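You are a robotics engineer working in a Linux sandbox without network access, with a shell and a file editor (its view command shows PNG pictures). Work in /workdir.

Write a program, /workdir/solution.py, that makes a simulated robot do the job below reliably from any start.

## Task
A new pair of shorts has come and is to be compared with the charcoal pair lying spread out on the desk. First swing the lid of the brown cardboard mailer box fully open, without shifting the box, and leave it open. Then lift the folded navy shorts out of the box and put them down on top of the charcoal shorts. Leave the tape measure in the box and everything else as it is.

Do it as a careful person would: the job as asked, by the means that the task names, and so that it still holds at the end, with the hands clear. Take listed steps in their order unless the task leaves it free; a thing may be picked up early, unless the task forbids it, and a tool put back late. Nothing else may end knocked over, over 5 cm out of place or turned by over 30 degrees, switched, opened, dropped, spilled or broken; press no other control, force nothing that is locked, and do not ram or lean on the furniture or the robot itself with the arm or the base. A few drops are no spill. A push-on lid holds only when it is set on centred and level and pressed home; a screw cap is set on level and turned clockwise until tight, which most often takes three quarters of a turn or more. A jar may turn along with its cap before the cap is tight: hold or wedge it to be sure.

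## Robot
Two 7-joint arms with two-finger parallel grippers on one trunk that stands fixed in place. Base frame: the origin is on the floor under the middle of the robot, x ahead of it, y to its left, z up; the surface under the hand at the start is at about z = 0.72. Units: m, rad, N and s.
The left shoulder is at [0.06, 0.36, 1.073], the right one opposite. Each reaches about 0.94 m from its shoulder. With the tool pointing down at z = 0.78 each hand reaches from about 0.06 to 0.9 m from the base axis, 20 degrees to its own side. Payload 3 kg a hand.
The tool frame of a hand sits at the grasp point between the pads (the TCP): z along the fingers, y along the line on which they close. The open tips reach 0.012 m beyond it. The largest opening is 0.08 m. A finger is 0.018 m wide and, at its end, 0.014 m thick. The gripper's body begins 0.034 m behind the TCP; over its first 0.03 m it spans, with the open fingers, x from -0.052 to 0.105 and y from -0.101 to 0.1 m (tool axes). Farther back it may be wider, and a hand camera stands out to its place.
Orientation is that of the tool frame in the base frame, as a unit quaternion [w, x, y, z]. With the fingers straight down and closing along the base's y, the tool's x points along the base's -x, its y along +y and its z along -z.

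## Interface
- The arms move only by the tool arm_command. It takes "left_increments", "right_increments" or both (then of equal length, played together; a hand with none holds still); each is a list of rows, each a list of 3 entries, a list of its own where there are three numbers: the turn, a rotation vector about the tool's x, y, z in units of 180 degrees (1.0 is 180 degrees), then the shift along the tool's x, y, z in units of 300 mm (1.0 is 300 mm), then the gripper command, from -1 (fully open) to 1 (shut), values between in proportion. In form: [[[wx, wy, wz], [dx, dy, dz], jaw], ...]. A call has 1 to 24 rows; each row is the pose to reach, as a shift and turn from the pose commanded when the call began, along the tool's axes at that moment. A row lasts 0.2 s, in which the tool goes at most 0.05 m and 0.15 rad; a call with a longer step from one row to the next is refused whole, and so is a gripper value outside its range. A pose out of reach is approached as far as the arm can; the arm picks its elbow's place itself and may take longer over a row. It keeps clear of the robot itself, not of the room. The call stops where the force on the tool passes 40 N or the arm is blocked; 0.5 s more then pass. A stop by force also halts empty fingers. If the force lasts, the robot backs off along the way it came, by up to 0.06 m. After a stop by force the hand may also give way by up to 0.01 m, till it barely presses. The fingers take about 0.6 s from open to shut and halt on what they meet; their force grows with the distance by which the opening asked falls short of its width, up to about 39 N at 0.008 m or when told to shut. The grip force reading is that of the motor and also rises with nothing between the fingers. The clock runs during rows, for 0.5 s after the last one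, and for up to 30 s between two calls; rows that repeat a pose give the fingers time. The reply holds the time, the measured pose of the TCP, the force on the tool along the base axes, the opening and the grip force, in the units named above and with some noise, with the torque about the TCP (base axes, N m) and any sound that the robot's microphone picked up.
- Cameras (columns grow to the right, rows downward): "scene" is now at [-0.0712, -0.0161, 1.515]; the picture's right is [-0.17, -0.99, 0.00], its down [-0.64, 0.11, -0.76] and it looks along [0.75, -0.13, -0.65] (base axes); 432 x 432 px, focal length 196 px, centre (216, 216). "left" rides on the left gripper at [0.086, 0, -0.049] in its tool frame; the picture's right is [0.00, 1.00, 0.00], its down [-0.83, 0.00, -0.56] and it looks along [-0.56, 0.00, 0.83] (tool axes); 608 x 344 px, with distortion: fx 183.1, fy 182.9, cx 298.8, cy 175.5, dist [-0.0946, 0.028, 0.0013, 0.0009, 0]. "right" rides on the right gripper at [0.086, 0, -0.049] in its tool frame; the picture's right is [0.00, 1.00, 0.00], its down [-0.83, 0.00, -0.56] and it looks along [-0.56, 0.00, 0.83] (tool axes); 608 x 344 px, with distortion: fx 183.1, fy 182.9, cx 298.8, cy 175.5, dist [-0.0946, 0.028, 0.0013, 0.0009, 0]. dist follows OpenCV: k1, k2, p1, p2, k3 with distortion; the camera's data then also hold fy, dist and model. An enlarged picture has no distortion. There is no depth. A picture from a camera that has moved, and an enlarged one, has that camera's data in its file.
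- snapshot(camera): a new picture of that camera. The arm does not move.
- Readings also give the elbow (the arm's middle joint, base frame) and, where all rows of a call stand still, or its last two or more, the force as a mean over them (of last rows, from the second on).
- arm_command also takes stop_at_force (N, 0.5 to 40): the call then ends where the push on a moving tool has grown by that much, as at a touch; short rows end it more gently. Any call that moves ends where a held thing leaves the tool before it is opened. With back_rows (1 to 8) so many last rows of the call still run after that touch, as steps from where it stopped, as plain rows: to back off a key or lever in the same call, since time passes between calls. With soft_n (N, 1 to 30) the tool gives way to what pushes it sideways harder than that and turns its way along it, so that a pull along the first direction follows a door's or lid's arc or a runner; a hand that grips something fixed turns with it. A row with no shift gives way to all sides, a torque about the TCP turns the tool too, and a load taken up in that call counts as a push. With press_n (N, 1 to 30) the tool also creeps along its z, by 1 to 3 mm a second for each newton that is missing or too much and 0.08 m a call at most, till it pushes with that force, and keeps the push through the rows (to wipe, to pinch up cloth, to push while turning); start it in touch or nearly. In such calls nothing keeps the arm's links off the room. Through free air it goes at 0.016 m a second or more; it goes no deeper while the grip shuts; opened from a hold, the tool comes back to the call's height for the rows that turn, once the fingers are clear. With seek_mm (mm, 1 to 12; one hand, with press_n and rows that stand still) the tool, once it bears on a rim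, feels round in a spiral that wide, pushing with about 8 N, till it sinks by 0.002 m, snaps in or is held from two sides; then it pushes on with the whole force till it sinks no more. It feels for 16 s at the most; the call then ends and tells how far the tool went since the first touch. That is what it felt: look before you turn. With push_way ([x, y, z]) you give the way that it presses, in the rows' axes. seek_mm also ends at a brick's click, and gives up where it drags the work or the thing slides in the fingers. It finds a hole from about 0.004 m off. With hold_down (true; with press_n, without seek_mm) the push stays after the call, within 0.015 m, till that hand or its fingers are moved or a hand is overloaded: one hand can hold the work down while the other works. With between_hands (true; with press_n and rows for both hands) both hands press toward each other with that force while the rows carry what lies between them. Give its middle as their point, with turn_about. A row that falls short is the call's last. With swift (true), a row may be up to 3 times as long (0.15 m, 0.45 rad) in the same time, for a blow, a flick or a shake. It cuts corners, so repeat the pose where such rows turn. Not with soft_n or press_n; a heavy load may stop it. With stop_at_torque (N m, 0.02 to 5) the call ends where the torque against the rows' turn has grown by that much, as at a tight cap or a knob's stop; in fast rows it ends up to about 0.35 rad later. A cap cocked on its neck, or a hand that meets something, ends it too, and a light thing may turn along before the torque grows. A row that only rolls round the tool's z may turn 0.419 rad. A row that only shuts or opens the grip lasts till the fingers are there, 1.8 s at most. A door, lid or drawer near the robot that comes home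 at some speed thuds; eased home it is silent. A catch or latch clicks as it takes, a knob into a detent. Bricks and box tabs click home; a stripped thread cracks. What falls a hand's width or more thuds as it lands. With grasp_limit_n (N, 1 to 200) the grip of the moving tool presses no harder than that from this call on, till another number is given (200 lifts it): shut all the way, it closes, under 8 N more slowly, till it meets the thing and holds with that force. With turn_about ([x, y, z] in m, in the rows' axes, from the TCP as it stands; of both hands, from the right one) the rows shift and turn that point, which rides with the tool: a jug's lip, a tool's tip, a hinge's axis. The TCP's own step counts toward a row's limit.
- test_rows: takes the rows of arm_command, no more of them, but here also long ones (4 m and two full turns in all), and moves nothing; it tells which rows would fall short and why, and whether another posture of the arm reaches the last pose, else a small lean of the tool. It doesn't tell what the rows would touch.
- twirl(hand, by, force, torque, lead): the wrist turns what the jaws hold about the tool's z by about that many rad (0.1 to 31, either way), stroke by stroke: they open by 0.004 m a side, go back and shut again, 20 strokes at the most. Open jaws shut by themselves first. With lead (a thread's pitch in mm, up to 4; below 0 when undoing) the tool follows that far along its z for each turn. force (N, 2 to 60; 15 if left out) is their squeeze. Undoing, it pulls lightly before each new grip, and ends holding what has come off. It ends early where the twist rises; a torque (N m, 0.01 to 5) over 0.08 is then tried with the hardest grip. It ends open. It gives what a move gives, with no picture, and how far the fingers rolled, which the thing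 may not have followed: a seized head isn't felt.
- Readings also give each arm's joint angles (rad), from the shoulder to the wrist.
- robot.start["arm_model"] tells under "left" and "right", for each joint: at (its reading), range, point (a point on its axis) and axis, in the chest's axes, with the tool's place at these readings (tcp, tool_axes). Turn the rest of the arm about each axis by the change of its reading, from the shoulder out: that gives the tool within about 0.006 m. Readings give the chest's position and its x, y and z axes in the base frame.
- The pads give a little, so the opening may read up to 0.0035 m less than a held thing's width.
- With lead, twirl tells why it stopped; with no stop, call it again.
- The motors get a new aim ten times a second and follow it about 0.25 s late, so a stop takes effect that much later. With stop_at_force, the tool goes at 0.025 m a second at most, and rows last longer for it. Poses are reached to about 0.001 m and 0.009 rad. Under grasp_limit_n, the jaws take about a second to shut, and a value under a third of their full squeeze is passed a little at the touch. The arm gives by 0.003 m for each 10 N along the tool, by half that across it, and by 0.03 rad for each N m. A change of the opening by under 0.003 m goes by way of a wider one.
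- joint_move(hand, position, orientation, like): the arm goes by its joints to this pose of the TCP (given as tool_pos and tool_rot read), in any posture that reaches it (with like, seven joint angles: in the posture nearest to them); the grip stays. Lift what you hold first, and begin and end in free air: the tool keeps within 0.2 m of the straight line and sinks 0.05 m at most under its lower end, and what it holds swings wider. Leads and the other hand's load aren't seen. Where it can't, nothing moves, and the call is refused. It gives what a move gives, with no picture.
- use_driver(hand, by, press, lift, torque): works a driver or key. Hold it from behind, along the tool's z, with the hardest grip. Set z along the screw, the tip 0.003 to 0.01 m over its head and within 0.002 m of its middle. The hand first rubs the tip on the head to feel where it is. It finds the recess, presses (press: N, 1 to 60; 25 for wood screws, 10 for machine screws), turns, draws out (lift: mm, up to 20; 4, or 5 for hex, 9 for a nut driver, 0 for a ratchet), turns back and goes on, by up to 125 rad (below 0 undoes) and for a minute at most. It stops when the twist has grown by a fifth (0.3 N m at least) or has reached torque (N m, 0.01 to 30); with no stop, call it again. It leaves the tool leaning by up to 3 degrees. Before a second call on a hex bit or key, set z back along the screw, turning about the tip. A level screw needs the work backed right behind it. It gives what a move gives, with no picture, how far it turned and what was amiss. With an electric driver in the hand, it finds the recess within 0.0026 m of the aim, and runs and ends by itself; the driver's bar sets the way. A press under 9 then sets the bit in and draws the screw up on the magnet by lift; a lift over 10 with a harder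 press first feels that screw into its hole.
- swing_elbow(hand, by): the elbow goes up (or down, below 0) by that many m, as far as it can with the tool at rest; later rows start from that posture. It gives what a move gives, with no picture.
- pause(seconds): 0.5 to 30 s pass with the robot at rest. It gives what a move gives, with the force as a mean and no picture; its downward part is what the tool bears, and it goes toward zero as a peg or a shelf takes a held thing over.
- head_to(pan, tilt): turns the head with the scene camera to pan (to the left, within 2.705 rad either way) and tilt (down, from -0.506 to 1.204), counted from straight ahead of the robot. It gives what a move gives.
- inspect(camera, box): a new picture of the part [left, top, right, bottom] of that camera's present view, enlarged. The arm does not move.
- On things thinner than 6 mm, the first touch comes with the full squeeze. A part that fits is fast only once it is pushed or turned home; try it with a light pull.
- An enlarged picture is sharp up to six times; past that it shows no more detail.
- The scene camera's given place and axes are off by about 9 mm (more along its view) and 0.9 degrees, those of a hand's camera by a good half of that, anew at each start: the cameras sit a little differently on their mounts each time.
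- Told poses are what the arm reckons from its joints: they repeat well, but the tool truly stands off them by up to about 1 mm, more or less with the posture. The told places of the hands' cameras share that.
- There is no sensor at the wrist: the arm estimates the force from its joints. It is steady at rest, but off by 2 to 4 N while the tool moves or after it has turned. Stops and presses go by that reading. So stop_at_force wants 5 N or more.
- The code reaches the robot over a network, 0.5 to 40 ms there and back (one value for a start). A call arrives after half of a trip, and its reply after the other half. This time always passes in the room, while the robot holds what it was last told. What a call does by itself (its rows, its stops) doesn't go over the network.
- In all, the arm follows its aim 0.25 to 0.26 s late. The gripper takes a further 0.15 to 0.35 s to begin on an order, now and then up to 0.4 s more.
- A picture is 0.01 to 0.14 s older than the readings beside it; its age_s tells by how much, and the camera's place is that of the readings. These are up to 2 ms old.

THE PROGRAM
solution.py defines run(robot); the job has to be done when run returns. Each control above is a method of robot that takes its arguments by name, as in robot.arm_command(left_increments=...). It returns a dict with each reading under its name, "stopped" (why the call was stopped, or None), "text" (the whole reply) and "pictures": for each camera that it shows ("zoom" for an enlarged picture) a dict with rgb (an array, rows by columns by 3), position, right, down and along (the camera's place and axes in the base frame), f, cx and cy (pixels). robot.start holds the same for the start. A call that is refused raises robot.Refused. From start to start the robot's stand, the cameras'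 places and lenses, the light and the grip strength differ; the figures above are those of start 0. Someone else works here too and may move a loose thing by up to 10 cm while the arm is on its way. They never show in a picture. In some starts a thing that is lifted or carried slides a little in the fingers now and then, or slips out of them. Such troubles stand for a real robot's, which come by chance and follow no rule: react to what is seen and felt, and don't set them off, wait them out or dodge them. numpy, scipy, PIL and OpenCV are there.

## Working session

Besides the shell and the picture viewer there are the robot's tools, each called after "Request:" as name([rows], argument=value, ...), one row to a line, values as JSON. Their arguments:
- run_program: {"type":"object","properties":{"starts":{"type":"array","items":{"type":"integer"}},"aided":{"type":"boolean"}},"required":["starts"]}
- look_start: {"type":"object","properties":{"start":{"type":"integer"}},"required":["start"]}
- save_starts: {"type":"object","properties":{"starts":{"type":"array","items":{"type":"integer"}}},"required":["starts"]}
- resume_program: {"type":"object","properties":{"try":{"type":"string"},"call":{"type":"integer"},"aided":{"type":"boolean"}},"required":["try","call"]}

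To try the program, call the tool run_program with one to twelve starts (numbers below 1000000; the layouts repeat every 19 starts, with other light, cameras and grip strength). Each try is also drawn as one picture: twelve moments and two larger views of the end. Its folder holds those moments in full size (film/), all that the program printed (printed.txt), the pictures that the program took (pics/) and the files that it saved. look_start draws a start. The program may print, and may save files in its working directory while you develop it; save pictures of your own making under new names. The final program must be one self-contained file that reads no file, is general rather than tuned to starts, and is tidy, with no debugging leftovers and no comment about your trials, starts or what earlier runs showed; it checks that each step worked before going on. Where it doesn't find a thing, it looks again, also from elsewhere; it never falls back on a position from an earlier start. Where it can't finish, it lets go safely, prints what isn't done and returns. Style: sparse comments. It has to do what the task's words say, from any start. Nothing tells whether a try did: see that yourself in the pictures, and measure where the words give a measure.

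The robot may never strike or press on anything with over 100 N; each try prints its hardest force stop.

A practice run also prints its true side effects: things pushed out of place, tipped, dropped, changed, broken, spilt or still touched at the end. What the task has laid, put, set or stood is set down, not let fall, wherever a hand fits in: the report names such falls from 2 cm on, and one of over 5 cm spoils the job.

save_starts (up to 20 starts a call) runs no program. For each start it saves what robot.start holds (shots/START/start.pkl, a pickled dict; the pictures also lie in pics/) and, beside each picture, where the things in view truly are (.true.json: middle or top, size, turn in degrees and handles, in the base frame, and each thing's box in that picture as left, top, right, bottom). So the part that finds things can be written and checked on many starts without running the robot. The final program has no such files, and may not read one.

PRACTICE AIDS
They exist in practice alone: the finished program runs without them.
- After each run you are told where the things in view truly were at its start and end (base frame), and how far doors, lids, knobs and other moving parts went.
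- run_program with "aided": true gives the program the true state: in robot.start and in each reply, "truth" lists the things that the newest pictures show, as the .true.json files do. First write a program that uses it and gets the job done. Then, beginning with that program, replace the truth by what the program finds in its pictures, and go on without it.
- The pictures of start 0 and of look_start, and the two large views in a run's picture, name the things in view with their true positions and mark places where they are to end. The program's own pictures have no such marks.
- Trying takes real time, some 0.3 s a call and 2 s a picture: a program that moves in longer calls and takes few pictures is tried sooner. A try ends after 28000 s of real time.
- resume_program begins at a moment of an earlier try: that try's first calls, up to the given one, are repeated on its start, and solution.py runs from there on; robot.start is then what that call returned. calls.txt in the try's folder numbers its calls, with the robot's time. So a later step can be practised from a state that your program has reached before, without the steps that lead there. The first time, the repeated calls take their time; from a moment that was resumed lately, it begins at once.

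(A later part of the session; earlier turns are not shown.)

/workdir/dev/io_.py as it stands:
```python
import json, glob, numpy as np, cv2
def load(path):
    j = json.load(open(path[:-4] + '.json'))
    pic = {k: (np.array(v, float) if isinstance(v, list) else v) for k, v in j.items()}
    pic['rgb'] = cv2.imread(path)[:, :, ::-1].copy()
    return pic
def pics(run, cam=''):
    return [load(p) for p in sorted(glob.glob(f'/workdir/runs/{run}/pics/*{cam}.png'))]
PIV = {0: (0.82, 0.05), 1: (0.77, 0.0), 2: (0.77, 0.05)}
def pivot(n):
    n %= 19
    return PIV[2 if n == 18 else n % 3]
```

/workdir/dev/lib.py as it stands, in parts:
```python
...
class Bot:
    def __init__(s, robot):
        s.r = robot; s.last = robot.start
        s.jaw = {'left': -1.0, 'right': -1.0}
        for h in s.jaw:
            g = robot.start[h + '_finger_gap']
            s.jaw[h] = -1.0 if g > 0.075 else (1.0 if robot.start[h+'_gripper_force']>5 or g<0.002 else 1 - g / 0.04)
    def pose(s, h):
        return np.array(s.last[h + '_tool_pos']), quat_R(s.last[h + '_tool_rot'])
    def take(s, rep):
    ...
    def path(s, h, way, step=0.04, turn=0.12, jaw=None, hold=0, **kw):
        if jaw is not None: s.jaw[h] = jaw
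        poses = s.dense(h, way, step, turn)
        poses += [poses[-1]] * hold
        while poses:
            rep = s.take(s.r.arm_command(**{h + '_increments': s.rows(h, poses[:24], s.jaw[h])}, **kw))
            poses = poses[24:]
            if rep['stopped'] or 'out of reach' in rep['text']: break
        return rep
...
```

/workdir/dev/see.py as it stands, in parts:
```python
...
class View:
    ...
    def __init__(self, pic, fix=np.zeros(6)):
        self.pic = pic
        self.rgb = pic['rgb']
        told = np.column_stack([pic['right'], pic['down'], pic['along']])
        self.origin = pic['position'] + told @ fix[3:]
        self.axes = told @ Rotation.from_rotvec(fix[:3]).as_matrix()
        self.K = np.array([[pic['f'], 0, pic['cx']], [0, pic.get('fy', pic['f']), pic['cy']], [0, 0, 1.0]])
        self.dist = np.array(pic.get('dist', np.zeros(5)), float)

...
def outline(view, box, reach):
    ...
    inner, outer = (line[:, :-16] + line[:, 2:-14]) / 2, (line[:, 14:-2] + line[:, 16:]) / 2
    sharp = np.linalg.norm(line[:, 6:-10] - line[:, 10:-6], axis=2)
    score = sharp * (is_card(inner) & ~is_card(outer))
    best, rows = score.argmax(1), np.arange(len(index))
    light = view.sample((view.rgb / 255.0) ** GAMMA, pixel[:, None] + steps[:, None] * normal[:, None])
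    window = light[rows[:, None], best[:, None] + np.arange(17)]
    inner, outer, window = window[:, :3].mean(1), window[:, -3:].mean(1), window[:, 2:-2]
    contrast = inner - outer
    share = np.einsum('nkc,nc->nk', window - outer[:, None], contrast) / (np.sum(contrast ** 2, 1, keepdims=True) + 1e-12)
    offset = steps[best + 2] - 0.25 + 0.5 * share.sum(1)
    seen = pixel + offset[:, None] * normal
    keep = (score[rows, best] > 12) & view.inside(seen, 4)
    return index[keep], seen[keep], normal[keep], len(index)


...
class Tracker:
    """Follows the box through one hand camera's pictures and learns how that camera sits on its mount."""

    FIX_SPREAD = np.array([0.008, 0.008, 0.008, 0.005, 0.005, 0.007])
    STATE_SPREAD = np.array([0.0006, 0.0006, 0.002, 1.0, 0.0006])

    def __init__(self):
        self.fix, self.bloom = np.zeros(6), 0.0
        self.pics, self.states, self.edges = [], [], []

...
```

View /workdir/pics/m.png

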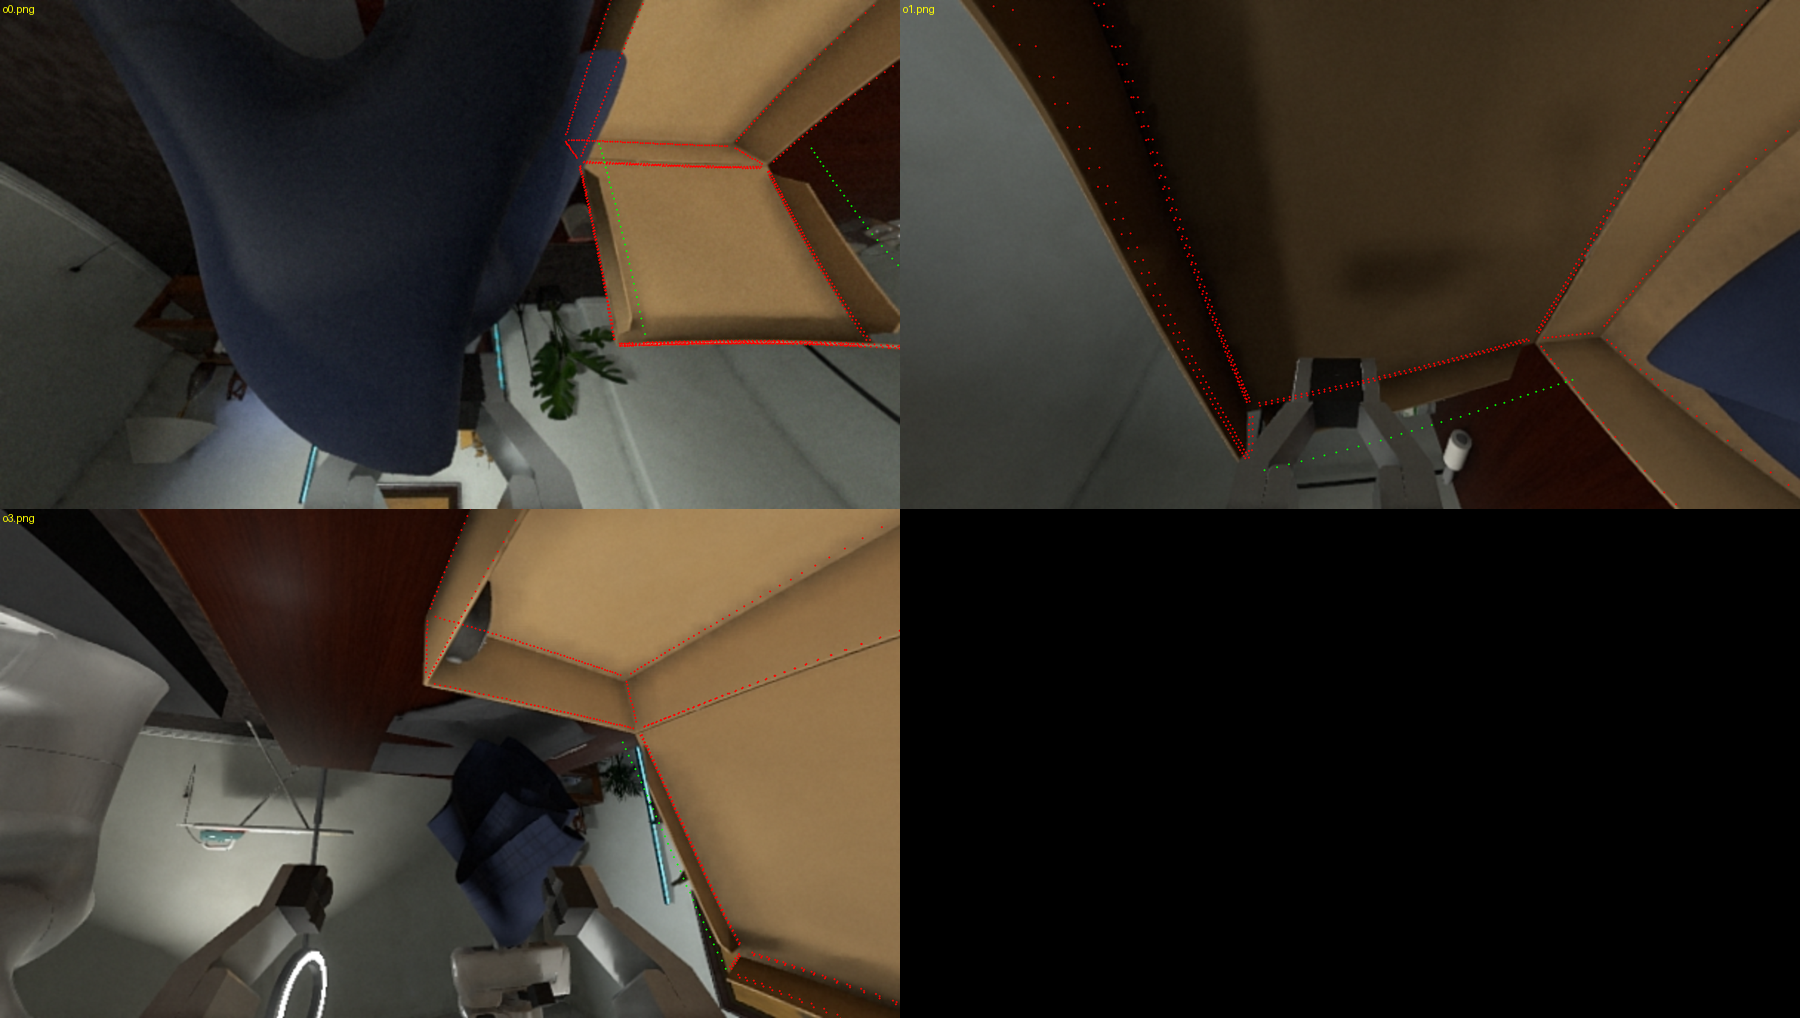

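```bash
cd /workdir; cat > dev/main.py <<'E'
"""Opens the mailer box with the left hand, then lays the navy shorts on the charcoal pair with the right."""
import cv2
import numpy as np
from scipy.optimize import least_squares
from scipy.spatial.transform import Rotation

DESK = 0.72
UP = np.array([0.0, 0.0, 1.0])

# The mailer in its own frame: origin under the middle of the hinge, x from its front to its back.
DEPTH, HALF, RIM, CARD = 0.34, 0.20, 0.815, 0.003
LEDGE, FLAP = 0.0045, 0.05
FULLY_OPEN = np.radians(112)
BODY = np.array([[-DEPTH, -HALF, DESK], [0, HALF, RIM]])
LID_PARTS = np.array([
    [[-DEPTH - LEDGE, -HALF - 0.0005, RIM], [0.0015, HALF + 0.0005, RIM + CARD]],
    [[-DEPTH - LEDGE, -HALF, RIM - FLAP], [-DEPTH - LEDGE + CARD, HALF, RIM]],
    [[-0.32, -0.195, RIM - 0.04], [-0.03, -0.192, RIM]],
    [[-0.32, 0.192, RIM - 0.04], [-0.03, 0.195, RIM]],
])

OPEN, SHUT = -1.0, 1.0
TIP, HALF_GAP = 0.012, 0.04
SHOULDER = {'left': np.array([0.06, 0.36, 1.073]), 'right': np.array([0.06, -0.36, 1.073])}
WRIST_STRAIGHT = [0.25, -0.25, 0.18, 1.62, 0.05, 1.77, 0.43]
WRIST_FLIPPED = [0.6, 0.2, 0.2, 2.5, -2.1, 0.9, -1.9]

CELL = 0.005
MAP_X, MAP_Y = np.meshgrid(np.arange(0.25, 1.15, CELL), np.arange(-1.15, 0.75, CELL), indexing='ij')


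class Trouble(Exception):
    pass


def turn(axis, angle):
    return Rotation.from_euler(axis, angle).as_matrix()


def aim(pitch=0.0, yaw=0.0, roll=0.0):
    """Tool axes, in degrees from straight down: pitched ahead, swung to the left, rolled."""
    pitch, yaw, roll = np.radians([pitch, yaw, roll])
    return turn('z', yaw) @ turn('y', np.pi - pitch) @ turn('z', roll)


def heading(degrees):
    return turn('z', np.radians(degrees))[:, 0]


def at_height(point, z):
    return np.array([point[0], point[1], z])


# ---------------------------------------------------------------- pictures

class View:
    """A picture with its camera; fix is the camera's turn and shift on its mount."""

    def __init__(self, pic, fix=np.zeros(6)):
        self.rgb = pic['rgb']
        self.on_hand = 'dist' in pic
        told = np.column_stack([pic['right'], pic['down'], pic['along']])
        self.origin = pic['position'] + told @ fix[3:]
        self.axes = told @ Rotation.from_rotvec(fix[:3]).as_matrix()
        self.focal = np.array([pic['f'], pic.get('fy', pic['f'])], float)
        self.centre = np.array([pic['cx'], pic['cy']]) - 0.5
        self.dist = np.array(pic.get('dist', np.zeros(5)), float)

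    def project(self, points):
        c = (np.atleast_2d(points) - self.origin) @ self.axes
        x, y = (c[:, :2] / np.maximum(c[:, 2:], 1e-4)).T
        k1, k2, p1, p2, k3 = self.dist
        r2 = x * x + y * y
        gain = 1 + r2 * (k1 + r2 * (k2 + r2 * k3))
        u = x * gain + 2 * p1 * x * y + p2 * (r2 + 2 * x * x)
        v = y * gain + p1 * (r2 + 2 * y * y) + 2 * p2 * x * y
        return np.column_stack([u, v]) * self.focal + self.centre

    def rays(self, pixels):
        flat = ((pixels - self.centre) / self.focal).reshape(-1, 1, 2)
        xy = cv2.undistortPointsIter(flat, np.eye(3), self.dist, None, None, (cv2.TERM_CRITERIA_COUNT, 20, 0))
        return np.column_stack([xy.reshape(-1, 2), np.ones(len(xy))]) @ self.axes.T

    def on_plane(self, pixels, z):
        rays = self.rays(pixels)
        return self.origin + rays * ((z - self.origin[2]) / np.minimum(rays[:, 2:], -1e-6))

    def shows(self, pixels, margin=0):
        """Which pixels are in the picture and not behind the open fingers."""
        size = np.array(self.rgb.shape[1::-1])
        inside = np.all((pixels >= margin) & (pixels <= size - 1 - margin), axis=1)
        x, y = ((pixels - self.centre) / self.focal).T
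        fingers = (y > 0.27) & (np.abs(x) > 0.33) & (np.abs(x) < 0.4 + 1.3 * y)
        return inside & ~(fingers & self.on_hand)

    def top_down(self, z, box=None):
        """The picture laid on the level z as a map, and which of its cells are in view."""
        points = np.column_stack([MAP_X.ravel(), MAP_Y.ravel(), np.full(MAP_X.size, z)])
        pixels = self.project(points)
        known = self.shows(pixels)
        if box is not None:
            known &= ~box.covers(self.origin, points - self.origin)
        return sample(cv2.blur(self.rgb, (3, 3)), pixels.reshape(*MAP_X.shape, 2)), known.reshape(MAP_X.shape)


def sample(image, pixels):
    u, v = np.moveaxis(np.clip(pixels, -1e4, 1e4).astype(np.float32), -1, 0)
    return cv2.remap(image.astype(np.float32), u, v, cv2.INTER_LINEAR, borderMode=cv2.BORDER_REPLICATE)


def tints(rgb):
    """Brightness, red over green and green over blue."""
    r, g, b = np.moveaxis(np.asarray(rgb, np.float32) + 2, -1, 0)
    return g, np.log(r / g), np.log(g / b)


def is_card(rgb):
    level, red, yellow = tints(rgb)
    return (level > 22) & (red > 0.05) & (red < 0.5) & (yellow > 0.2) & (yellow < 0.95) & (yellow > 0.85 * red)


def is_navy(rgb):
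    level, red, yellow = tints(rgb)
    return (level > 5) & (level < 140) & (yellow < -0.2) & (red > -0.45) & (red < 0.1) & (red + yellow < -0.27)


def is_charcoal(rgb):
    level, red, yellow = tints(rgb)
    return (level > 10) & (level < 110) & (np.abs(red) < 0.17) & (np.abs(yellow) < 0.18)


def is_desk(rgb):
    level, red, yellow = tints(rgb)
    return (level < 80) & (red > 0.35) & (red > 1.2 * yellow)


def disc(size):
    return cv2.getStructuringElement(cv2.MORPH_ELLIPSE, (size, size))


def opened(mask, size):
    return cv2.morphologyEx(mask.astype(np.uint8), cv2.MORPH_OPEN, disc(size)) > 0


def closed(mask, size):
    return cv2.morphologyEx(mask.astype(np.uint8), cv2.MORPH_CLOSE, disc(size)) > 0


def grown(mask, size):
    return cv2.dilate(mask.astype(np.uint8), disc(size)) > 0


def patches(mask):
    """The few largest connected patches, in order of size."""
    _, labels, stats, _ = cv2.connectedComponentsWithStats(mask.astype(np.uint8), connectivity=4)
    return [labels == k for k in 1 + np.argsort(-stats[1:, cv2.CC_STAT_AREA])[:6]]


def pixels_of(mask):
    return np.argwhere(mask)[:, ::-1].astype(float)


def points_of(mask):
    return np.column_stack([MAP_X[mask], MAP_Y[mask], np.zeros(mask.sum())])


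def area(mask):
    return mask.sum() * CELL ** 2


def core(mask, power=1):
    """The middle of a patch of the map, weighted toward its broad part."""
    depth = cv2.distanceTransform(mask.astype(np.uint8), cv2.DIST_L2, 5)[mask].astype(float)
    return np.average(points_of(mask), axis=0, weights=depth ** power)


# ---------------------------------------------------------------- the box

class Box:
    def __init__(self, x, y, yaw=0.0, lid=0.0, z=0.0):
        self.state = np.array([x, y, yaw, lid, z], float)
        self.lid = lid
        self.axes = turn('z', yaw)
        self.origin = np.array([x, y, z])
        self.lid_axes = self.axes @ turn('y', lid)
        self.lid_origin = self.origin + RIM * (UP - self.lid_axes[:, 2])

    def with_lid(self, angle):
        return Box(*self.state[:3], angle, self.state[4])

    def point(self, x, y, z):
        return self.origin + self.axes @ [x, y, z]

    def lid_point(self, x, y, z):
        return self.lid_origin + self.lid_axes @ [x, y, z]

    def local(self, points):
        return (points - self.origin) @ self.axes

    def holds(self, points):
        x, y, _ = self.local(points).T
        return (x > -DEPTH) & (x < 0) & (np.abs(y) < HALF)

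    def shift_from(self, other):
        return max(np.linalg.norm((self.point(x, 0, 0) - other.point(x, 0, 0))[:2]) for x in (0, -DEPTH))

    def covers(self, origin, rays):
        hit = np.zeros(len(rays), bool)
        parts = [(BODY, self.axes, self.origin)] + [(span, self.lid_axes, self.lid_origin) for span in LID_PARTS]
        for span, axes, shift in parts:
            with np.errstate(divide='ignore', invalid='ignore'):
                t = (span - (origin - shift) @ axes)[:, :, None] / (axes.T @ rays.T)
            hit |= np.maximum(t.min(0).max(0), 0) < t.max(0).min(0)
        return hit

    def place(self, points, on_lid):
        return np.where(on_lid[:, None], points @ self.lid_axes.T + self.lid_origin, points @ self.axes.T + self.origin)


def edge_samples():
    points, ways, on_lid = [], [], []
    for k, span in enumerate([BODY, *LID_PARTS]):
        for axis in range(3):
            a, b = [i for i in range(3) if i != axis]
            for s in np.arange(span[0, axis] + 0.01, span[1, axis] - 0.009, 0.006):
                for p in span[:, a]:
                    for q in span[:, b]:
                        point = np.empty(3)
                        point[[axis, a, b]] = s, p, q
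                        points.append(point)
                        ways.append(np.eye(3)[axis])
                        on_lid.append(k > 0)
    return np.array(points), np.array(ways), np.array(on_lid)


EDGE_POINTS, EDGE_WAYS, EDGE_ON_LID = edge_samples()


class Outline:
    """Points of the box's expected outline, paired with the card edges seen within reach pixels of them."""

    def __init__(self, view, box, reach):
        self.index, self.expected = np.zeros(0, int), 1
        pixel = view.project(box.place(EDGE_POINTS, EDGE_ON_LID))
        index = np.flatnonzero(view.shows(pixel, 6))
        if len(index) == 0:
            return
        pixel = pixel[index]
        way = view.project(box.place(EDGE_POINTS + 1e-3 * EDGE_WAYS, EDGE_ON_LID)[index]) - pixel
        normal = way[:, ::-1] * [1, -1] / (np.linalg.norm(way, axis=1, keepdims=True) + 1e-9)
        ahead, behind = (box.covers(view.origin, view.rays(pixel + s * normal)) for s in (0.05, -0.05))
        normal[ahead] *= -1
        index, pixel, normal = (a[ahead != behind] for a in (index, pixel, normal))
        if len(index) == 0:
            return

        steps = np.arange(-reach - 4, reach + 4.1, 0.5)
        across = pixel[:, None] + steps[:, None] * normal[:, None]
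        line = sample(view.rgb, across)
        leaves_card = is_card((line[:, :-16] + line[:, 2:-14]) / 2) & ~is_card((line[:, 14:-2] + line[:, 16:]) / 2)
        strength = np.linalg.norm(line[:, 6:-10] - line[:, 10:-6], axis=2) * leaves_card
        best = strength.argmax(1)

        # The edge lies where a sharp step would hold as much light as the blurred one.
        light = sample((view.rgb / 255.0) ** 2.2, across)[np.arange(len(index))[:, None], best[:, None] + np.arange(17)]
        outer = light[:, -3:].mean(1)
        contrast = light[:, :3].mean(1) - outer
        filled = np.einsum('nkc,nc->n', light[:, 2:-2] - outer[:, None], contrast) / (np.sum(contrast ** 2, 1) + 1e-12)
        seen = pixel + (steps[best + 2] - 0.25 + 0.5 * filled)[:, None] * normal
        keep = (strength.max(1) > 10) & view.shows(seen, 4)
        self.index, self.seen, self.normal, self.expected = index[keep], seen[keep], normal[keep], len(index)

    def miss(self, view, box):
        pixel = view.project(box.place(EDGE_POINTS[self.index], EDGE_ON_LID[self.index]))
        return np.sum((pixel - self.seen) * self.normal, 1)


def climb(score, start, steps):
    best, top = start, score(start)
    for size in 0.5 ** np.arange(5):
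        moves = [sign * size * row for row in np.diag(steps) if row.any() for sign in (1, -1)]
        while True:
            values = [score(best + move) for move in moves]
            if max(values) <= top:
                break
            best, top = best + moves[int(np.argmax(values))], max(values)
    return best


def rough_box(view, guess=None, lid_free=False):
    """Fits the box to the card-coloured pixels; gives it and how much of it shows card."""
    smooth = cv2.blur(view.rgb, (3, 3))
    card = opened(is_card(smooth), 3)
    if guess is None:
        middles = [np.median(view.on_plane(pixels_of(patch), RIM), axis=0) for patch in patches(card)]
        middles = [m for m in middles if 0.3 < m[0] < 1.0 and abs(m[1]) < 0.8]
        if not middles:
            return None, 0.0
        guess = Box(middles[0][0] + DEPTH / 2, middles[0][1])
    grid = np.mgrid[0:card.shape[1]:5, 0:card.shape[0]:5].reshape(2, -1).T
    grid = grid[view.shows(grid)]
    rays, (u, v) = view.rays(grid), grid.T
    boxlike = card[v, u] | is_navy(smooth[v, u])
    worth = np.where(card[v, u], 1.0, np.where(boxlike | (smooth[v, u].min(1) > 110), -0.2, -1.0))

    def score(state):
        return worth[Box(*state).covers(view.origin, rays)].sum() if 0 <= state[3] <= 2.1 else -np.inf

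    angles = np.linspace(0, FULLY_OPEN, 9) if lid_free else [max(guess.lid, 0)]
    start = max((guess.with_lid(angle).state for angle in angles), key=score)
    box = Box(*climb(score, start, [0.03, 0.03, 0.08, 0.12 * lid_free, 0]))
    covered = box.covers(view.origin, rays)
    return box, boxlike[covered].mean() if covered.sum() > 40 else 0.0


def soften(residual, scale):
    return np.sign(residual) * scale * np.sqrt(np.log1p((residual / scale) ** 2))


class Tracker:
    """Follows the box through one hand camera's pictures and learns from them how that camera sits."""

    FIX_SPREAD = np.array([0.008, 0.008, 0.008, 0.005, 0.005, 0.007])
    DRIFT_SPREAD = np.array([0.0006, 0.0006, 0.002, np.inf, 0.0006])
    CALIBRATION_PICTURES = 5

    def __init__(self):
        self.fix, self.bloom = np.zeros(6), 0.0
        self.pics, self.states, self.outlines = [], [], []

    def view(self, pic):
        return View(pic, self.fix)

    def fit(self, pic, guess, lid_free=False, least=0.45):
        """The box as this picture shows it, or None if its outline isn't there."""
        learn = len(self.pics) < self.CALIBRATION_PICTURES and guess.lid == 0 and not lid_free
        fix, bloom, box, states = self.fix, self.bloom, guess, self.states
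        for reach in (10, 4, 2):
            outline = Outline(View(pic, fix), box, reach)
            if len(outline.index) < 30:
                return None
            if learn:
                fix, bloom, states = self.adjust(pic, outline, box, reach / 4)
                box = Box(*states[-1])
            else:
                box = self.settle(View(pic, fix), outline, box, guess, lid_free, reach / 4)
        self.quality = np.sum(np.abs(outline.miss(View(pic, fix), box) + bloom) < 1.5) / outline.expected
        if self.quality < least:
            return None
        if learn:
            self.fix, self.bloom, self.states = fix, bloom, states
            self.pics.append(pic)
            self.outlines.append(outline)
        return box

    def settle(self, view, outline, box, guess, lid_free, scale):
        spread = np.array([0.02, 0.02, 0.05, 1.0 if lid_free else 1e-5, 1e-5])

        def residuals(state):
            return np.r_[soften(outline.miss(view, Box(*state)) + self.bloom, scale), (state - guess.state) / spread]

        return Box(*least_squares(residuals, box.state, x_scale=spread, max_nfev=20).x)

    def adjust(self, pic, outline, box, scale):
        before = np.array(self.states + [box.state])
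        stayed = np.linalg.norm(np.diff(before[:, :2], axis=0), axis=1) < 0.025

        def residuals(x):
            fix, bloom, states = x[:6], x[6], x[7:].reshape(-1, 5)
            out = [fix / self.FIX_SPREAD, [bloom / 0.5], states[:, 3] / 1e-5, states[:, 4] / 0.002,
                   (states - before).ravel() / 0.1, soften(np.diff(states, axis=0)[stayed] / self.DRIFT_SPREAD, 3).ravel()]
            for p, o, state in zip(self.pics + [pic], self.outlines + [outline], states):
                out.append(soften(o.miss(View(p, fix), Box(*state)) + bloom, scale) / 1.5)
            return np.concatenate(out)

        scales = np.r_[self.FIX_SPREAD, 1, np.full(before.size, 0.005)]
        x = least_squares(residuals, np.r_[self.fix, self.bloom, before.ravel()], x_scale=scales, max_nfev=15).x
        return x[:6], x[6], list(x[7:].reshape(-1, 5) * [1, 1, 1, 0, 1])


# ---------------------------------------------------------------- the shorts

def desk_top(rgb, known):
    wood = patches(opened(is_desk(rgb) & known, 3))
    top = np.zeros(known.shape, np.uint8)
    if wood:
        cv2.fillConvexPoly(top, cv2.convexHull(pixels_of(wood[0]).astype(np.int32)), 1)
    return top > 0


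def find_charcoal(view, box):
    """The charcoal shorts as a patch of the map, with whatever navy cloth lies on them."""
    rgb, known = view.top_down(DESK + 0.005, box)
    cloth = closed((is_charcoal(rgb) | is_navy(rgb)) & known & desk_top(rgb, known), 3)
    for patch in patches(opened(cloth, 9)):
        if 0.08 < area(patch) < 0.4 and np.mean(is_desk(rgb)[grown(patch, 11) & ~patch]) > 0.3:
            return patch
    return None


def follow_charcoal(view, box, patch):
    """Shifts a known patch to where this picture shows it, partly hidden or not."""
    rgb, known = view.top_down(DESK + 0.005, box)
    evidence = (is_charcoal(rgb).astype(np.float32) - is_desk(rgb)) * known
    if np.mean(evidence[patch] != 0) < 0.25:
        return patch
    shape = (2.0 * patch - grown(patch, 17)).astype(np.float32)
    span = int(0.13 / CELL)
    match = cv2.matchTemplate(np.pad(evidence.astype(np.float32), span), shape, cv2.TM_CCORR)
    if match.max() < 1.05 * match[span, span]:
        return patch
    return np.roll(patch, np.array(np.unravel_index(match.argmax(), match.shape)) - span, axis=(0, 1))


def find_navy(view):
    rgb, known = view.top_down(DESK + 0.025)
    found = patches(opened(closed(is_navy(rgb) & known, 5), 5))
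    return found[0] if found and area(found[0]) > 0.012 else None


def hanging_length(view, grip):
    """How far navy cloth is seen to hang under the grip, or None."""
    pixels = pixels_of(opened(is_navy(cv2.blur(view.rgb, (3, 3))), 3))
    if len(pixels) == 0:
        return None
    rays, toward = view.rays(pixels), (grip - view.origin)[:2]
    along = rays[:, :2] @ toward / np.sum(rays[:, :2] ** 2, 1)
    offset = view.origin + rays * along[:, None] - grip
    drop = np.sort(-offset[(along > 0) & (np.hypot(*offset[:, :2].T) < 0.16) & (offset[:, 2] < 0), 2])
    if len(drop) < 100:
        return None
    return np.split(drop, 1 + np.flatnonzero(np.diff(drop) > 0.025))[0][-1]


# ---------------------------------------------------------------- the hands

class Hand:
    def __init__(self, robot, side):
        self.robot, self.side = robot, side
        self.reply, self.jaw = robot.start, OPEN

    @property
    def pos(self):
        return np.array(self.reply[self.side + '_tool_pos'])

    @property
    def axes(self):
        return Rotation.from_quat(np.roll(self.reply[self.side + '_tool_rot'], -1)).as_matrix()

    @property
    def gap(self):
        return self.reply[self.side + '_finger_gap']

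    def picture(self):
        return self.robot.snapshot(camera=self.side)['pictures'][self.side]

    def send(self, poses, **options):
        pos, axes = self.pos, self.axes
        rows = [[(Rotation.from_matrix(axes.T @ r).as_rotvec() / np.pi).tolist(), ((p - pos) @ axes / 0.3).tolist(), self.jaw]
                for p, r in poses]
        self.reply = self.robot.arm_command(**{self.side + '_increments': rows}, **options)
        if self.reply['stopped']:
            print('DBG stop', self.side, self.reply['stopped'], self.pos)

    def move(self, *poses, step=0.04, **options):
        """Goes through (position, axes) poses in straight lines; False if it was stopped or fell short."""
        pos, axes, path = self.pos, self.axes, []
        for goal, goal_axes in poses:
            swing = Rotation.from_matrix(axes.T @ goal_axes).as_rotvec()
            count = int(max(np.linalg.norm(goal - pos) / step, np.linalg.norm(swing) / min(0.12, 4 * step))) + 1
            path += [(pos + (goal - pos) * s, axes @ Rotation.from_rotvec(swing * s).as_matrix())
                     for s in np.arange(1, count + 1) / count]
            pos, axes = goal, goal_axes
        path.append(path[-1])
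        for first in range(0, len(path), 24):
            part = path[first:first + 24]
            self.send(part, **options)
            twist = Rotation.from_matrix(self.axes.T @ part[-1][1]).magnitude()
            if self.reply['stopped'] or np.linalg.norm(self.pos - part[-1][0]) > 0.009 or twist > 0.028:
                print('DBG short', self.side, self.pos, part[-1][0], twist, self.reply['text'][-200:])
                return False
        return True

    def go(self, *poses, **options):
        if not self.move(*poses, **options):
            raise Trouble(f"the {self.side} hand didn't get to {np.round(poses[-1][0], 2)}")

    def swing(self, pos, axes, posture):
        quat = np.roll(Rotation.from_matrix(axes).as_quat(), 1)
        self.reply = self.robot.joint_move(hand=self.side, position=np.asarray(pos).tolist(), orientation=quat.tolist(),
                                           like=posture)
        self.go((pos, axes))

    def grip(self, jaw):
        self.jaw = jaw
        self.send([(self.pos, self.axes)] * 6)

    def reaching(self, pos, axes):
        """The pose, with the fingers leaned outward as far as is needed to reach it."""
        out = pos - SHOULDER[self.side]
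        pivot = np.cross(out, UP) / np.linalg.norm(out[:2])
        for lean in np.radians(np.arange(0, 61, 2)):
            leaned = Rotation.from_rotvec(lean * pivot).as_matrix() @ axes
            wrist = out - 0.207 * leaned[:, 2]
            along = wrist @ leaned[:, 2]
            if np.hypot(along, np.sqrt(wrist @ wrist - along ** 2) - 0.088) < 0.695:
                break
        return pos, leaned


# ---------------------------------------------------------------- the job

class Job:
    def __init__(self, robot):
        self.robot = robot
        self.left, self.right = Hand(robot, 'left'), Hand(robot, 'right')
        self.tracker = Tracker()
        self.box = self.charcoal = None
        self.todo = ['open the lid', 'lay the navy shorts on the charcoal pair']

    def do(self):
        self.right.go((np.array([0.45, -0.5, 1.2]), aim()))
        self.find_box()
        self.open_lid()
        self.todo.pop(0)
        self.move_shorts()
        self.todo.pop(0)
        self.check_box()

    def see_box(self, lid_free=False):
        """Updates the box from a left-hand picture, wherever near its last place it now is."""
        pic = self.left.picture()
        view = self.tracker.view(pic)
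        guess, _ = rough_box(view, self.box, lid_free)
        if guess.lid < 0.1:
            guess, lid_free = guess.with_lid(0), False
        box = self.tracker.fit(pic, guess, lid_free)
        print('DBG see', None if box is None else (box.state.round(4), round(np.degrees(box.lid), 1)), round(self.tracker.quality, 2))
        self.box = box or self.box
        return view if box else None

    def box_stayed(self, least=0.45):
        box = self.tracker.fit(self.left.picture(), self.box, least=least)
        print('DBG stay', None if box is None else box.state.round(4), round(self.tracker.quality, 2))
        if box is None or box.shift_from(self.box) > 0.006:
            return False
        self.box = box
        return True

    def find_box(self):
        pictures = list(self.robot.start['pictures'].values())
        for y in (0.1, 0.35, -0.1, None):
            box, share = max((rough_box(View(pic)) for pic in pictures), key=lambda found: found[1])
            if share > 0.6:
                self.box = box
                if all([self.look_down_on_box(-0.27, 0.02, 1.10, 0), self.look_down_on_box(-0.19, 0.13, 1.12, -90)]):
                    return
            if y is not None:
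                self.left.go((np.array([0.48, y, 1.28]), aim()))
                pictures = [self.left.picture(), self.robot.snapshot(camera='scene')['pictures']['scene']]
        raise Trouble('the box was not found')

    def look_down_on_box(self, x, y, z, yaw, lid_free=False):
        self.left.go(self.left.reaching(self.box.point(x, y, z), self.box.axes @ aim(0, yaw)))
        return self.see_box(lid_free)

    def stand_off(self, rise=0.0):
        pos = self.box.point(-DEPTH - 0.06, 0.0, 1.04 + rise)
        pos[0] = max(pos[0], 0.36)
        return pos, self.box.axes @ aim(60, -8, -90)

    def open_lid(self):
        # Only with the wrist flipped can the fingers reach under the flap and follow it up.
        self.left.swing(*self.stand_off(), WRIST_FLIPPED)
        hooks = pushes = 0
        for _ in range(9):
            if not self.see_box(lid_free=True):
                self.left.go(self.stand_off(rise=0.08))
                if not self.see_box(lid_free=True):
                    raise Trouble('the box is not seen clearly')
            if self.box.lid > FULLY_OPEN - np.radians(2.5 + 1.5 * pushes):
                self.left.swing(np.array([0.45, 0.3, 1.18]), aim(), WRIST_STRAIGHT)
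                return
            if self.box.lid > np.radians(55):
                self.push_lid()
                pushes += 1
            else:
                hooks += self.hook_lid(0.002 * hooks)
            self.left.go(self.stand_off())
        raise Trouble("the lid didn't stay open")

    def hook_lid(self, further):
        """Slips the lower fingertip under the front flap and carries the lid upright."""
        def finger_at(point, pitch, depth=0.0):
            axes = self.box.axes @ aim(pitch, 0, -90)
            return point - (TIP - depth) * axes[:, 2] - HALF_GAP * axes[:, 1], axes

        def before_wall(gap, z):
            return finger_at(self.box.point(-DEPTH - gap, 0.02, z), 60)

        def under_flap(angle, depth):
            edge = self.box.with_lid(np.radians(angle)).lid_point(-DEPTH - 0.0035, 0.02, RIM - 0.047)
            return finger_at(edge, 60 + angle / 15, depth)

        low = RIM - FLAP - 0.008
        self.left.go(before_wall(0.06, 0.85))
        if not self.box_stayed():
            return False
        arrived = self.left.move(before_wall(0.045, low), step=0.02, stop_at_force=20)
        if not (arrived and self.box_stayed(least=0.3)):
            self.left.go((self.left.pos + 0.1 * UP, self.left.axes))
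            return False
        touch = 0.001 - further
        self.left.go(before_wall(0.012, low), step=0.012)
        if (self.left.move(before_wall(touch, low), step=0.003)
                and self.left.move(before_wall(touch, 0.79), step=0.006)
                and self.left.move(before_wall(touch, 0.83), under_flap(14, 0.010), step=0.01)):
            self.left.move(*[under_flap(angle, 0.014) for angle in range(20, 91, 5)], step=0.02)
        self.left.go((self.left.pos + self.box.axes @ [-0.05, 0, -0.01], self.left.axes), step=0.02)
        return True

    def push_lid(self):
        def on_lid(angle, gap=0.0):
            axes = self.box.axes @ aim(np.degrees(angle) - 16, 0, -90)
            spot = self.box.with_lid(angle).lid_point(-0.24, 0.04, RIM - gap)
            return spot - TIP * axes[:, 2] - 0.0115 * axes[:, 1], axes

        start = min(self.box.lid, FULLY_OPEN - 0.05)
        self.left.jaw = SHUT
        self.left.go(on_lid(start, 0.08))
        arc = [on_lid(angle) for angle in np.linspace(start, FULLY_OPEN - 0.04, 6)]
        if self.left.move(on_lid(start, 0.01), *arc, step=0.01):
            self.left.move(on_lid(FULLY_OPEN), step=0.003)
        self.left.go((self.left.pos - 0.08 * self.left.axes[:, 2], self.left.axes))
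        self.left.jaw = OPEN

    def find_charcoal(self):
        spots = [np.array([0.5, y, z]) for y, z in ((-0.55, 1.2), (-0.4, 1.28), (-0.7, 1.25))]
        for _ in range(5):
            patch = find_charcoal(View(self.right.picture()), self.box)
            if patch is None and not spots:
                break
            spot = spots.pop(0) if patch is None else at_height(core(patch) - [0.25, 0, 0], 1.2)
            if patch is not None and np.linalg.norm(spot - self.right.pos) < 0.09:
                print('DBG charcoal', core(patch), area(patch))
                return patch
            self.right.go(self.right.reaching(spot, aim()))
        raise Trouble('the charcoal shorts were not found')

    def watch_box(self):
        self.left.go((self.box.point(-0.33, 0.36, 1.06), self.box.axes @ aim(20, -62)))

    def move_shorts(self):
        self.charcoal = self.find_charcoal()
        view = self.look_down_on_box(-0.27, 0, 1.02, 0)
        navy = find_navy(view)
        print('DBG navy', core(navy), area(navy))
        self.watch_box()
        self.pinch_corner(navy)
        self.lay_down(self.lift())
        self.right.go(self.right.reaching(at_height(core(self.charcoal) - [0.22, 0, 0], 1.15), aim()))
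        navy = find_navy(View(self.right.picture()))
        print('DBG navy', core(navy), area(navy), self.charcoal[navy].mean())

    def pinch_corner(self, navy):
        """Pinches all plies at the far right corner, one finger outside the folded edge."""
        x, y, _ = self.box.local(points_of(navy)).T
        far = np.percentile(x[y < y.min() + 0.08], 99)
        edge = np.percentile(y[x > far - 0.06], 1)
        print('DBG corner', far, edge)
        x, y = min(far - 0.022, -0.065), max(edge - 0.004, 0.074 - HALF)
        axes = self.box.axes @ turn('x', np.radians(8)) @ aim()

        def outer_finger_at(z):
            return self.box.point(x, y, z) + HALF_GAP * axes[:, 1] - TIP * axes[:, 2], axes

        over = outer_finger_at(0.87)
        self.right.go((at_height(over[0] - [0.1, 0.1, 0], 1.0), axes), over)
        self.box_stayed()
        self.right.go(outer_finger_at(0.775), step=0.02)
        self.right.move(outer_finger_at(DESK + 0.009), step=0.004, stop_at_force=8)
        self.right.grip(SHUT)
        print('DBG pinch', self.right.pos, self.right.gap)

    def lift(self):
        start, top = self.right.pos, self.box.point(-0.18, 0, 1.20)
        axes = self.box.axes @ aim()
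        self.right.go((start + self.box.axes @ [-0.005, 0.01, 0.047], self.right.axes),
                      (start + self.box.axes @ [-0.03, 0.03, 0.147], axes),
                      self.right.reaching(top, axes), step=0.02)
        length = hanging_length(self.tracker.view(self.left.picture()), self.right.pos)
        print('DBG hang', length, self.right.gap)
        self.right.picture()
        return length

    def lay_down(self, length):
        way, axes = heading(-95), aim(0, -50)
        goal = core(self.charcoal)
        self.right.go(self.right.reaching(at_height(goal - 0.2 * way, self.right.pos[2]), axes), step=0.02)
        self.left.go((self.box.point(-0.42, 0.02, 1.15), aim(15, -65)))
        view = self.tracker.view(self.left.picture())
        self.charcoal = follow_charcoal(view, self.box, self.charcoal)
        print('DBG charcoal', core(self.charcoal), 'hang', hanging_length(view, self.right.pos), self.right.gap)
        length = 0.37
        goal = core(self.charcoal)
        start = at_height(goal - 0.24 * way, DESK + length + 0.01)
        end = at_height(goal + 0.32 * length * way, DESK + 0.052)
        self.right.go(self.right.reaching(start, axes), step=0.02)
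        self.right.go(self.right.reaching((start + end) / 2 - 0.01 * UP, axes), self.right.reaching(end, axes), step=0.016)
        self.right.grip(OPEN)
        self.right.go((end + 0.02 * way + 0.07 * UP, self.right.axes), step=0.015)

    def check_box(self):
        self.see_box(lid_free=True)


def run(robot):
    job = Job(robot)
    try:
        job.do()
    except (Trouble, robot.Refused) as trouble:
        print(f"Not done: {'; '.join(job.todo)} ({trouble}).")
E
cat > dev/t5.py <<'E'
import sys,time; sys.path.insert(0,'/workdir/dev')
from io_ import *; from main import *
np.set_printoptions(precision=1,suppress=True,linewidth=200)
for s in range(1,9):
    P=pics(f'014_start{s}','left')[:7]
    T=Tracker(); px,py=pivot(s); box=None; o=[]; t0=time.time()
    for k,p in enumerate(P[:6]):
        if k<4: g,q=rough_box(T.view(p),box,k==3)
        else: g=box
        if k==3: o.append('lid%.1f'%np.degrees(g.lid)); g=g.with_lid(0)
        if k==0: box=g; o.append('%s %.2f'%((g.state[:2]-[px,py])*1e3,q)); continue
        b=T.fit(p,g,least=0.3)
        if b is None: o.append('None %.2f'%T.quality); continue
        box=b; w=b.point(-DEPTH,0.02,0.757)
        o.append('%s/%.2f'%((w-[px-DEPTH,py+0.02,0.757])*1e3,T.quality))
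    print(s,' '.join(o),'%.1fs'%(time.time()-t0))
    for p in pics(f'014_start{s}','right'):
        c=find_charcoal(View(p),box); print('    ',None if c is None else ((core(c)-[px,py,0])*1e3,round(area(c),3)),end='')
    c2=follow_charcoal(T.view(P[2]),box,np.roll(c,(12,-9),(0,1))); print((core(c2)-[px,py,0])*1e3)
E
python3 dev/t5.py
```

```text
1 [ 7.9 10.4] 0.84 [4.  9.5 0.5]/0.98 [0.3 1.1 0.3]/0.95 lid0.0 [1.1 1.4 0.8]/1.00 [0.9 1.6 0.6]/0.91 [0.8 1.  0.7]/0.66 1.5s
     (array([ -77.7, -591.9,    0. ]), np.float64(0.231))     (array([ -84. , -591.3,    0. ]), np.float64(0.24))[ -84.  -596.3    0. ]
2 [-12.4   3.4] 0.76 [-1.3  0.3  0.2]/0.97 [-0.1  0.2 -0.1]/0.95 lid0.0 [0.4 0.9 0.4]/1.00 [0.4 1.2 0.3]/0.93 [0.5 0.8 0.5]/0.58 1.6s
     (array([ -81.7, -586.2,    0. ]), np.float64(0.237))     (array([ -38.3, -593.3,    0. ]), np.float64(0.193))[-103.3 -598.3    0. ]
3 [ 0.3 -6.9] 0.81 [ 1.3 -3.1 -0.4]/0.98 [-1.1  0.2 -0.4]/0.94 lid0.0 [-0.3  0.1  0.4]/1.00 [-0.3  0.4  0.8]/0.97 [-0.3  0.   0.7]/0.58 1.3s
     (array([ -78. , -592.2,    0. ]), np.float64(0.235))     (array([ -77.5, -591.9,    0. ]), np.float64(0.238))[ -82.5 -591.9    0. ]
4 [-0.2 -0. ] 0.83 [ 5.3 -6.3  0.5]/0.98 [1.3 0.1 0.1]/0.95 lid0.0 [1.8 0.4 0.3]/0.98 [1.7 0.7 0.4]/0.89 [2.  0.3 0.5]/0.59 1.6s
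     (array([ -80.7, -599.4,    0. ]), np.float64(0.228))     (array([ -80.3, -600.3,    0. ]), np.float64(0.229))[ -80.3 -595.3    0. ]
5 [ 2.7 -4.8] 0.81 [ 8.8 -4.4 -0.4]/0.97 [ 0.  -0.8 -0.1]/0.95 lid0.0 [ 0.7 -0.3  0.3]/0.99 [ 0.8 -0.2  0. ]/0.95 [ 0.8 -0.4 -0. ]/0.55 1.4s
     (array([ -66.5, -595.9,    0. ]), np.float64(0.238))     (array([ -72.7, -592.9,    0. ]), np.float64(0.247))[ -82.7 -587.9    0. ]
6 [-7.7 -0.9] 0.83 [-3.8  2.5  0.3]/0.99 [-1.   0.4  0.1]/0.95 lid0.0 [-0.2  0.9  0.9]/1.00 [-0.1  1.5  1. ]/0.94 [-0.   1.4  0.9]/0.48 1.5s
     (array([ -83.9, -593.5,    0. ]), np.float64(0.219))     (array([ -81.7, -594.9,    0. ]), np.float64(0.227))[ -86.7 -594.9    0. ]
7 [2.8 8.3] 0.83 [7.6 3.7 0.7]/1.00 [ 0.1 -1.9  0. ]/0.99 lid0.4 [ 0.5 -1.1  0.6]/1.00 [-0.2 -0.8 -0.5]/0.90 [ 0.4 -1.2  0.3]/0.61 1.7s
     (array([ -78.6, -594.3,    0. ]), np.float64(0.229))     (array([ -80.5, -595.8,    0. ]), np.float64(0.243))[ -80.5 -585.8    0. ]
8 [7.6 0.1] 0.77 [12.8  0.4 -0.3]/0.99 [ 0.6  0.9 -0.1]/0.99 lid0.0 [1.4 0.9 0.7]/1.00 [1.7 1.1 1.1]/0.96 [1.3 0.8 0.6]/0.68 1.3s
     (array([ -74.7, -591.4,    0. ]), np.float64(0.231))     (array([ -79.1, -590.2,    0. ]), np.float64(0.243))[ -84.1 -585.2    0. ]
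```

```bash
cd /workdir; cat > dev/t6.py <<'E'
import sys,time,pickle; sys.path.insert(0,'/workdir/dev')
from io_ import *; from main import *
def tile(p,box):
    v=View(p); rgb,known=v.top_down(DESK+0.005,box); c=find_charcoal(v,box)
    im=np.clip((rgb/255)**0.6*255*known[...,None],0,255).astype(np.uint8)
    for m,col in ((desk_top(rgb,known),(255,255,0)),(is_charcoal(rgb)&known,(0,120,255)),(c,(0,255,0))):
        if m is not None: im[m&~(cv2.erode(m.astype(np.uint8),np.ones((3,3)))>0)]=col
    return im[::-1,:220][:,::-1]
T=[tile(pics(f'014_start{s}','right')[1],Box(*pivot(s))) for s in range(1,9)]
im=np.vstack([np.hstack(T[:4]),np.hstack(T[4:])])
cv2.imwrite('pics/m.png',cv2.resize(im,None,fx=1.7,fy=1.7,interpolation=cv2.INTER_NEAREST)[:,:,::-1])
for n in range(19):
    st=pickle.load(open(f'shots/{n}/start.pkl','rb')); px,py=pivot(n); o=[]
    for k,p in st['pictures'].items():
        b,q=rough_box(View(p)); c=find_charcoal(View(p),Box(px,py))
        o.append(f"{k[0]} {((b.state[:3]-[px,py,0])*1e3).round()} {q:.2f} | "+('None' if c is None else f"{((core(c)[:2]-[px-.081,py-.59])*1e3).round()} {area(c):.2f}"))
    print(n,' ;; '.join(o))
E
python3 dev/t6.py
```

```text
0 s [  6. -13.   0.] 0.87 | [  6. -12.] 0.22 ;; r [ -6.  -7. -30.] 0.83 | [  6. -15.] 0.24 ;; l [ 5. -9.  0.] 0.83 | [ 13. -12.] 0.23
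1 s [27. -4. 20.] 0.88 | [ 59. -17.] 0.25 ;; r [-9. -2.  0.] 0.83 | [ 3. -2.] 0.23 ;; l [  8.  10. -10.] 0.84 | [14. 14.] 0.23
2 s [12. 21. 20.] 0.86 | [30. 14.] 0.24 ;; r [-9. 15. 10.] 0.81 | [-1.  4.] 0.24 ;; l [-12.   3.  20.] 0.76 | [44. 26.] 0.19
3 s [ 1. 21.  0.] 0.85 | [ 8. 14.] 0.24 ;; r [ 1.  9. 10.] 0.79 | [ 3. -2.] 0.24 ;; l [ 0. -7.  0.] 0.81 | [ 5. -6.] 0.23
4 s [-13.   8.   0.] 0.87 | [2. 6.] 0.24 ;; r [ -4. -10.   0.] 0.83 | [ 0. -9.] 0.23 ;; l [-0. -0.  0.] 0.83 | [ 17. -17.] 0.25
5 s [-1. -3. 20.] 0.85 | [  9. -11.] 0.24 ;; r [-2.  3.  0.] 0.81 | [14. -6.] 0.24 ;; l [ 3. -5.  0.] 0.81 | [14. -6.] 0.24
6 s [-22. -33.   5.] 0.86 | [-18. -27.] 0.23 ;; r [ -8.   2. -15.] 0.83 | [-3. -3.] 0.22 ;; l [-8. -1.  0.] 0.83 | [1. 5.] 0.23
7 s [-2. -1. 40.] 0.88 | [  5. -14.] 0.23 ;; r [ 1. -3.  5.] 0.81 | [ 2. -4.] 0.23 ;; l [3. 8. 0.] 0.83 | [21. -5.] 0.23
8 s [ -8.   3. -20.] 0.85 | [ 9. -8.] 0.24 ;; r [-1.  1.  0.] 0.80 | [ 6. -1.] 0.23 ;; l [8. 0. 0.] 0.77 | [14.  5.] 0.23
9 s [-24.  -8.   0.] 0.86 | [-28.  -1.] 0.22 ;; r [  1.  -1. -10.] 0.83 | [-3. -4.] 0.23 ;; l [ 2. -8. -5.] 0.85 | [ 10. -16.] 0.23
10 s [ 6. 16.  5.] 0.87 | [10. 13.] 0.23 ;; r [5. 0. 0.] 0.79 | [ 4. -2.] 0.23 ;; l [ -9.  -1. -20.] 0.77 | [33. 20.] 0.19
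11 s [-1. 17. -5.] 0.86 | [ 2. -6.] 0.24 ;; r [-1.  1.  5.] 0.82 | [ 9. -5.] 0.24 ;; l [-3. -8.  0.] 0.81 | [ 12. -13.] 0.24
12 s [ 20. -10. -20.] 0.84 | [ 26. -15.] 0.25 ;; r [ -3. -12.   0.] 0.82 | [2. 5.] 0.23 ;; l [-9. -4.  0.] 0.83 | [ 1. -5.] 0.23
13 s [ 20.   2. -50.] 0.87 | [ 33. -13.] 0.25 ;; r [-11.  13.  20.] 0.79 | [ 1. -1.] 0.24 ;; l [-3. -6. 15.] 0.82 | [ 15. -25.] 0.24
14 s [ -3. -16.   0.] 0.85 | [ 17. -29.] 0.25 ;; r [ 6. 26. 35.] 0.83 | [13.  4.] 0.24 ;; l [ 3. 13. 40.] 0.83 | [23.  5.] 0.23
15 s [8. 4. 0.] 0.86 | [10. -4.] 0.24 ;; r [-0.  7. 20.] 0.82 | [ 7. -1.] 0.24 ;; l [ 8.  0. 20.] 0.83 | [12. -3.] 0.23
16 s [11. 15. 20.] 0.87 | [16.  5.] 0.24 ;; r [ 4.  5. 15.] 0.84 | [ 2. 15.] 0.22 ;; l [-1.  5. 35.] 0.84 | [ 47. -15.] 0.19
17 s [-8. 11.  0.] 0.87 | [ 5. -7.] 0.25 ;; r [ 6. 15. 45.] 0.81 | [13. -2.] 0.23 ;; l [-6.  2. 40.] 0.83 | [  6. -15.] 0.23
18 s [-7.  7.  0.] 0.88 | [-8.  6.] 0.23 ;; r [  6.  -1. -20.] 0.78 | [6. 7.] 0.22 ;; l [-7.  9. 10.] 0.83 | [-0. 10.] 0.23
```

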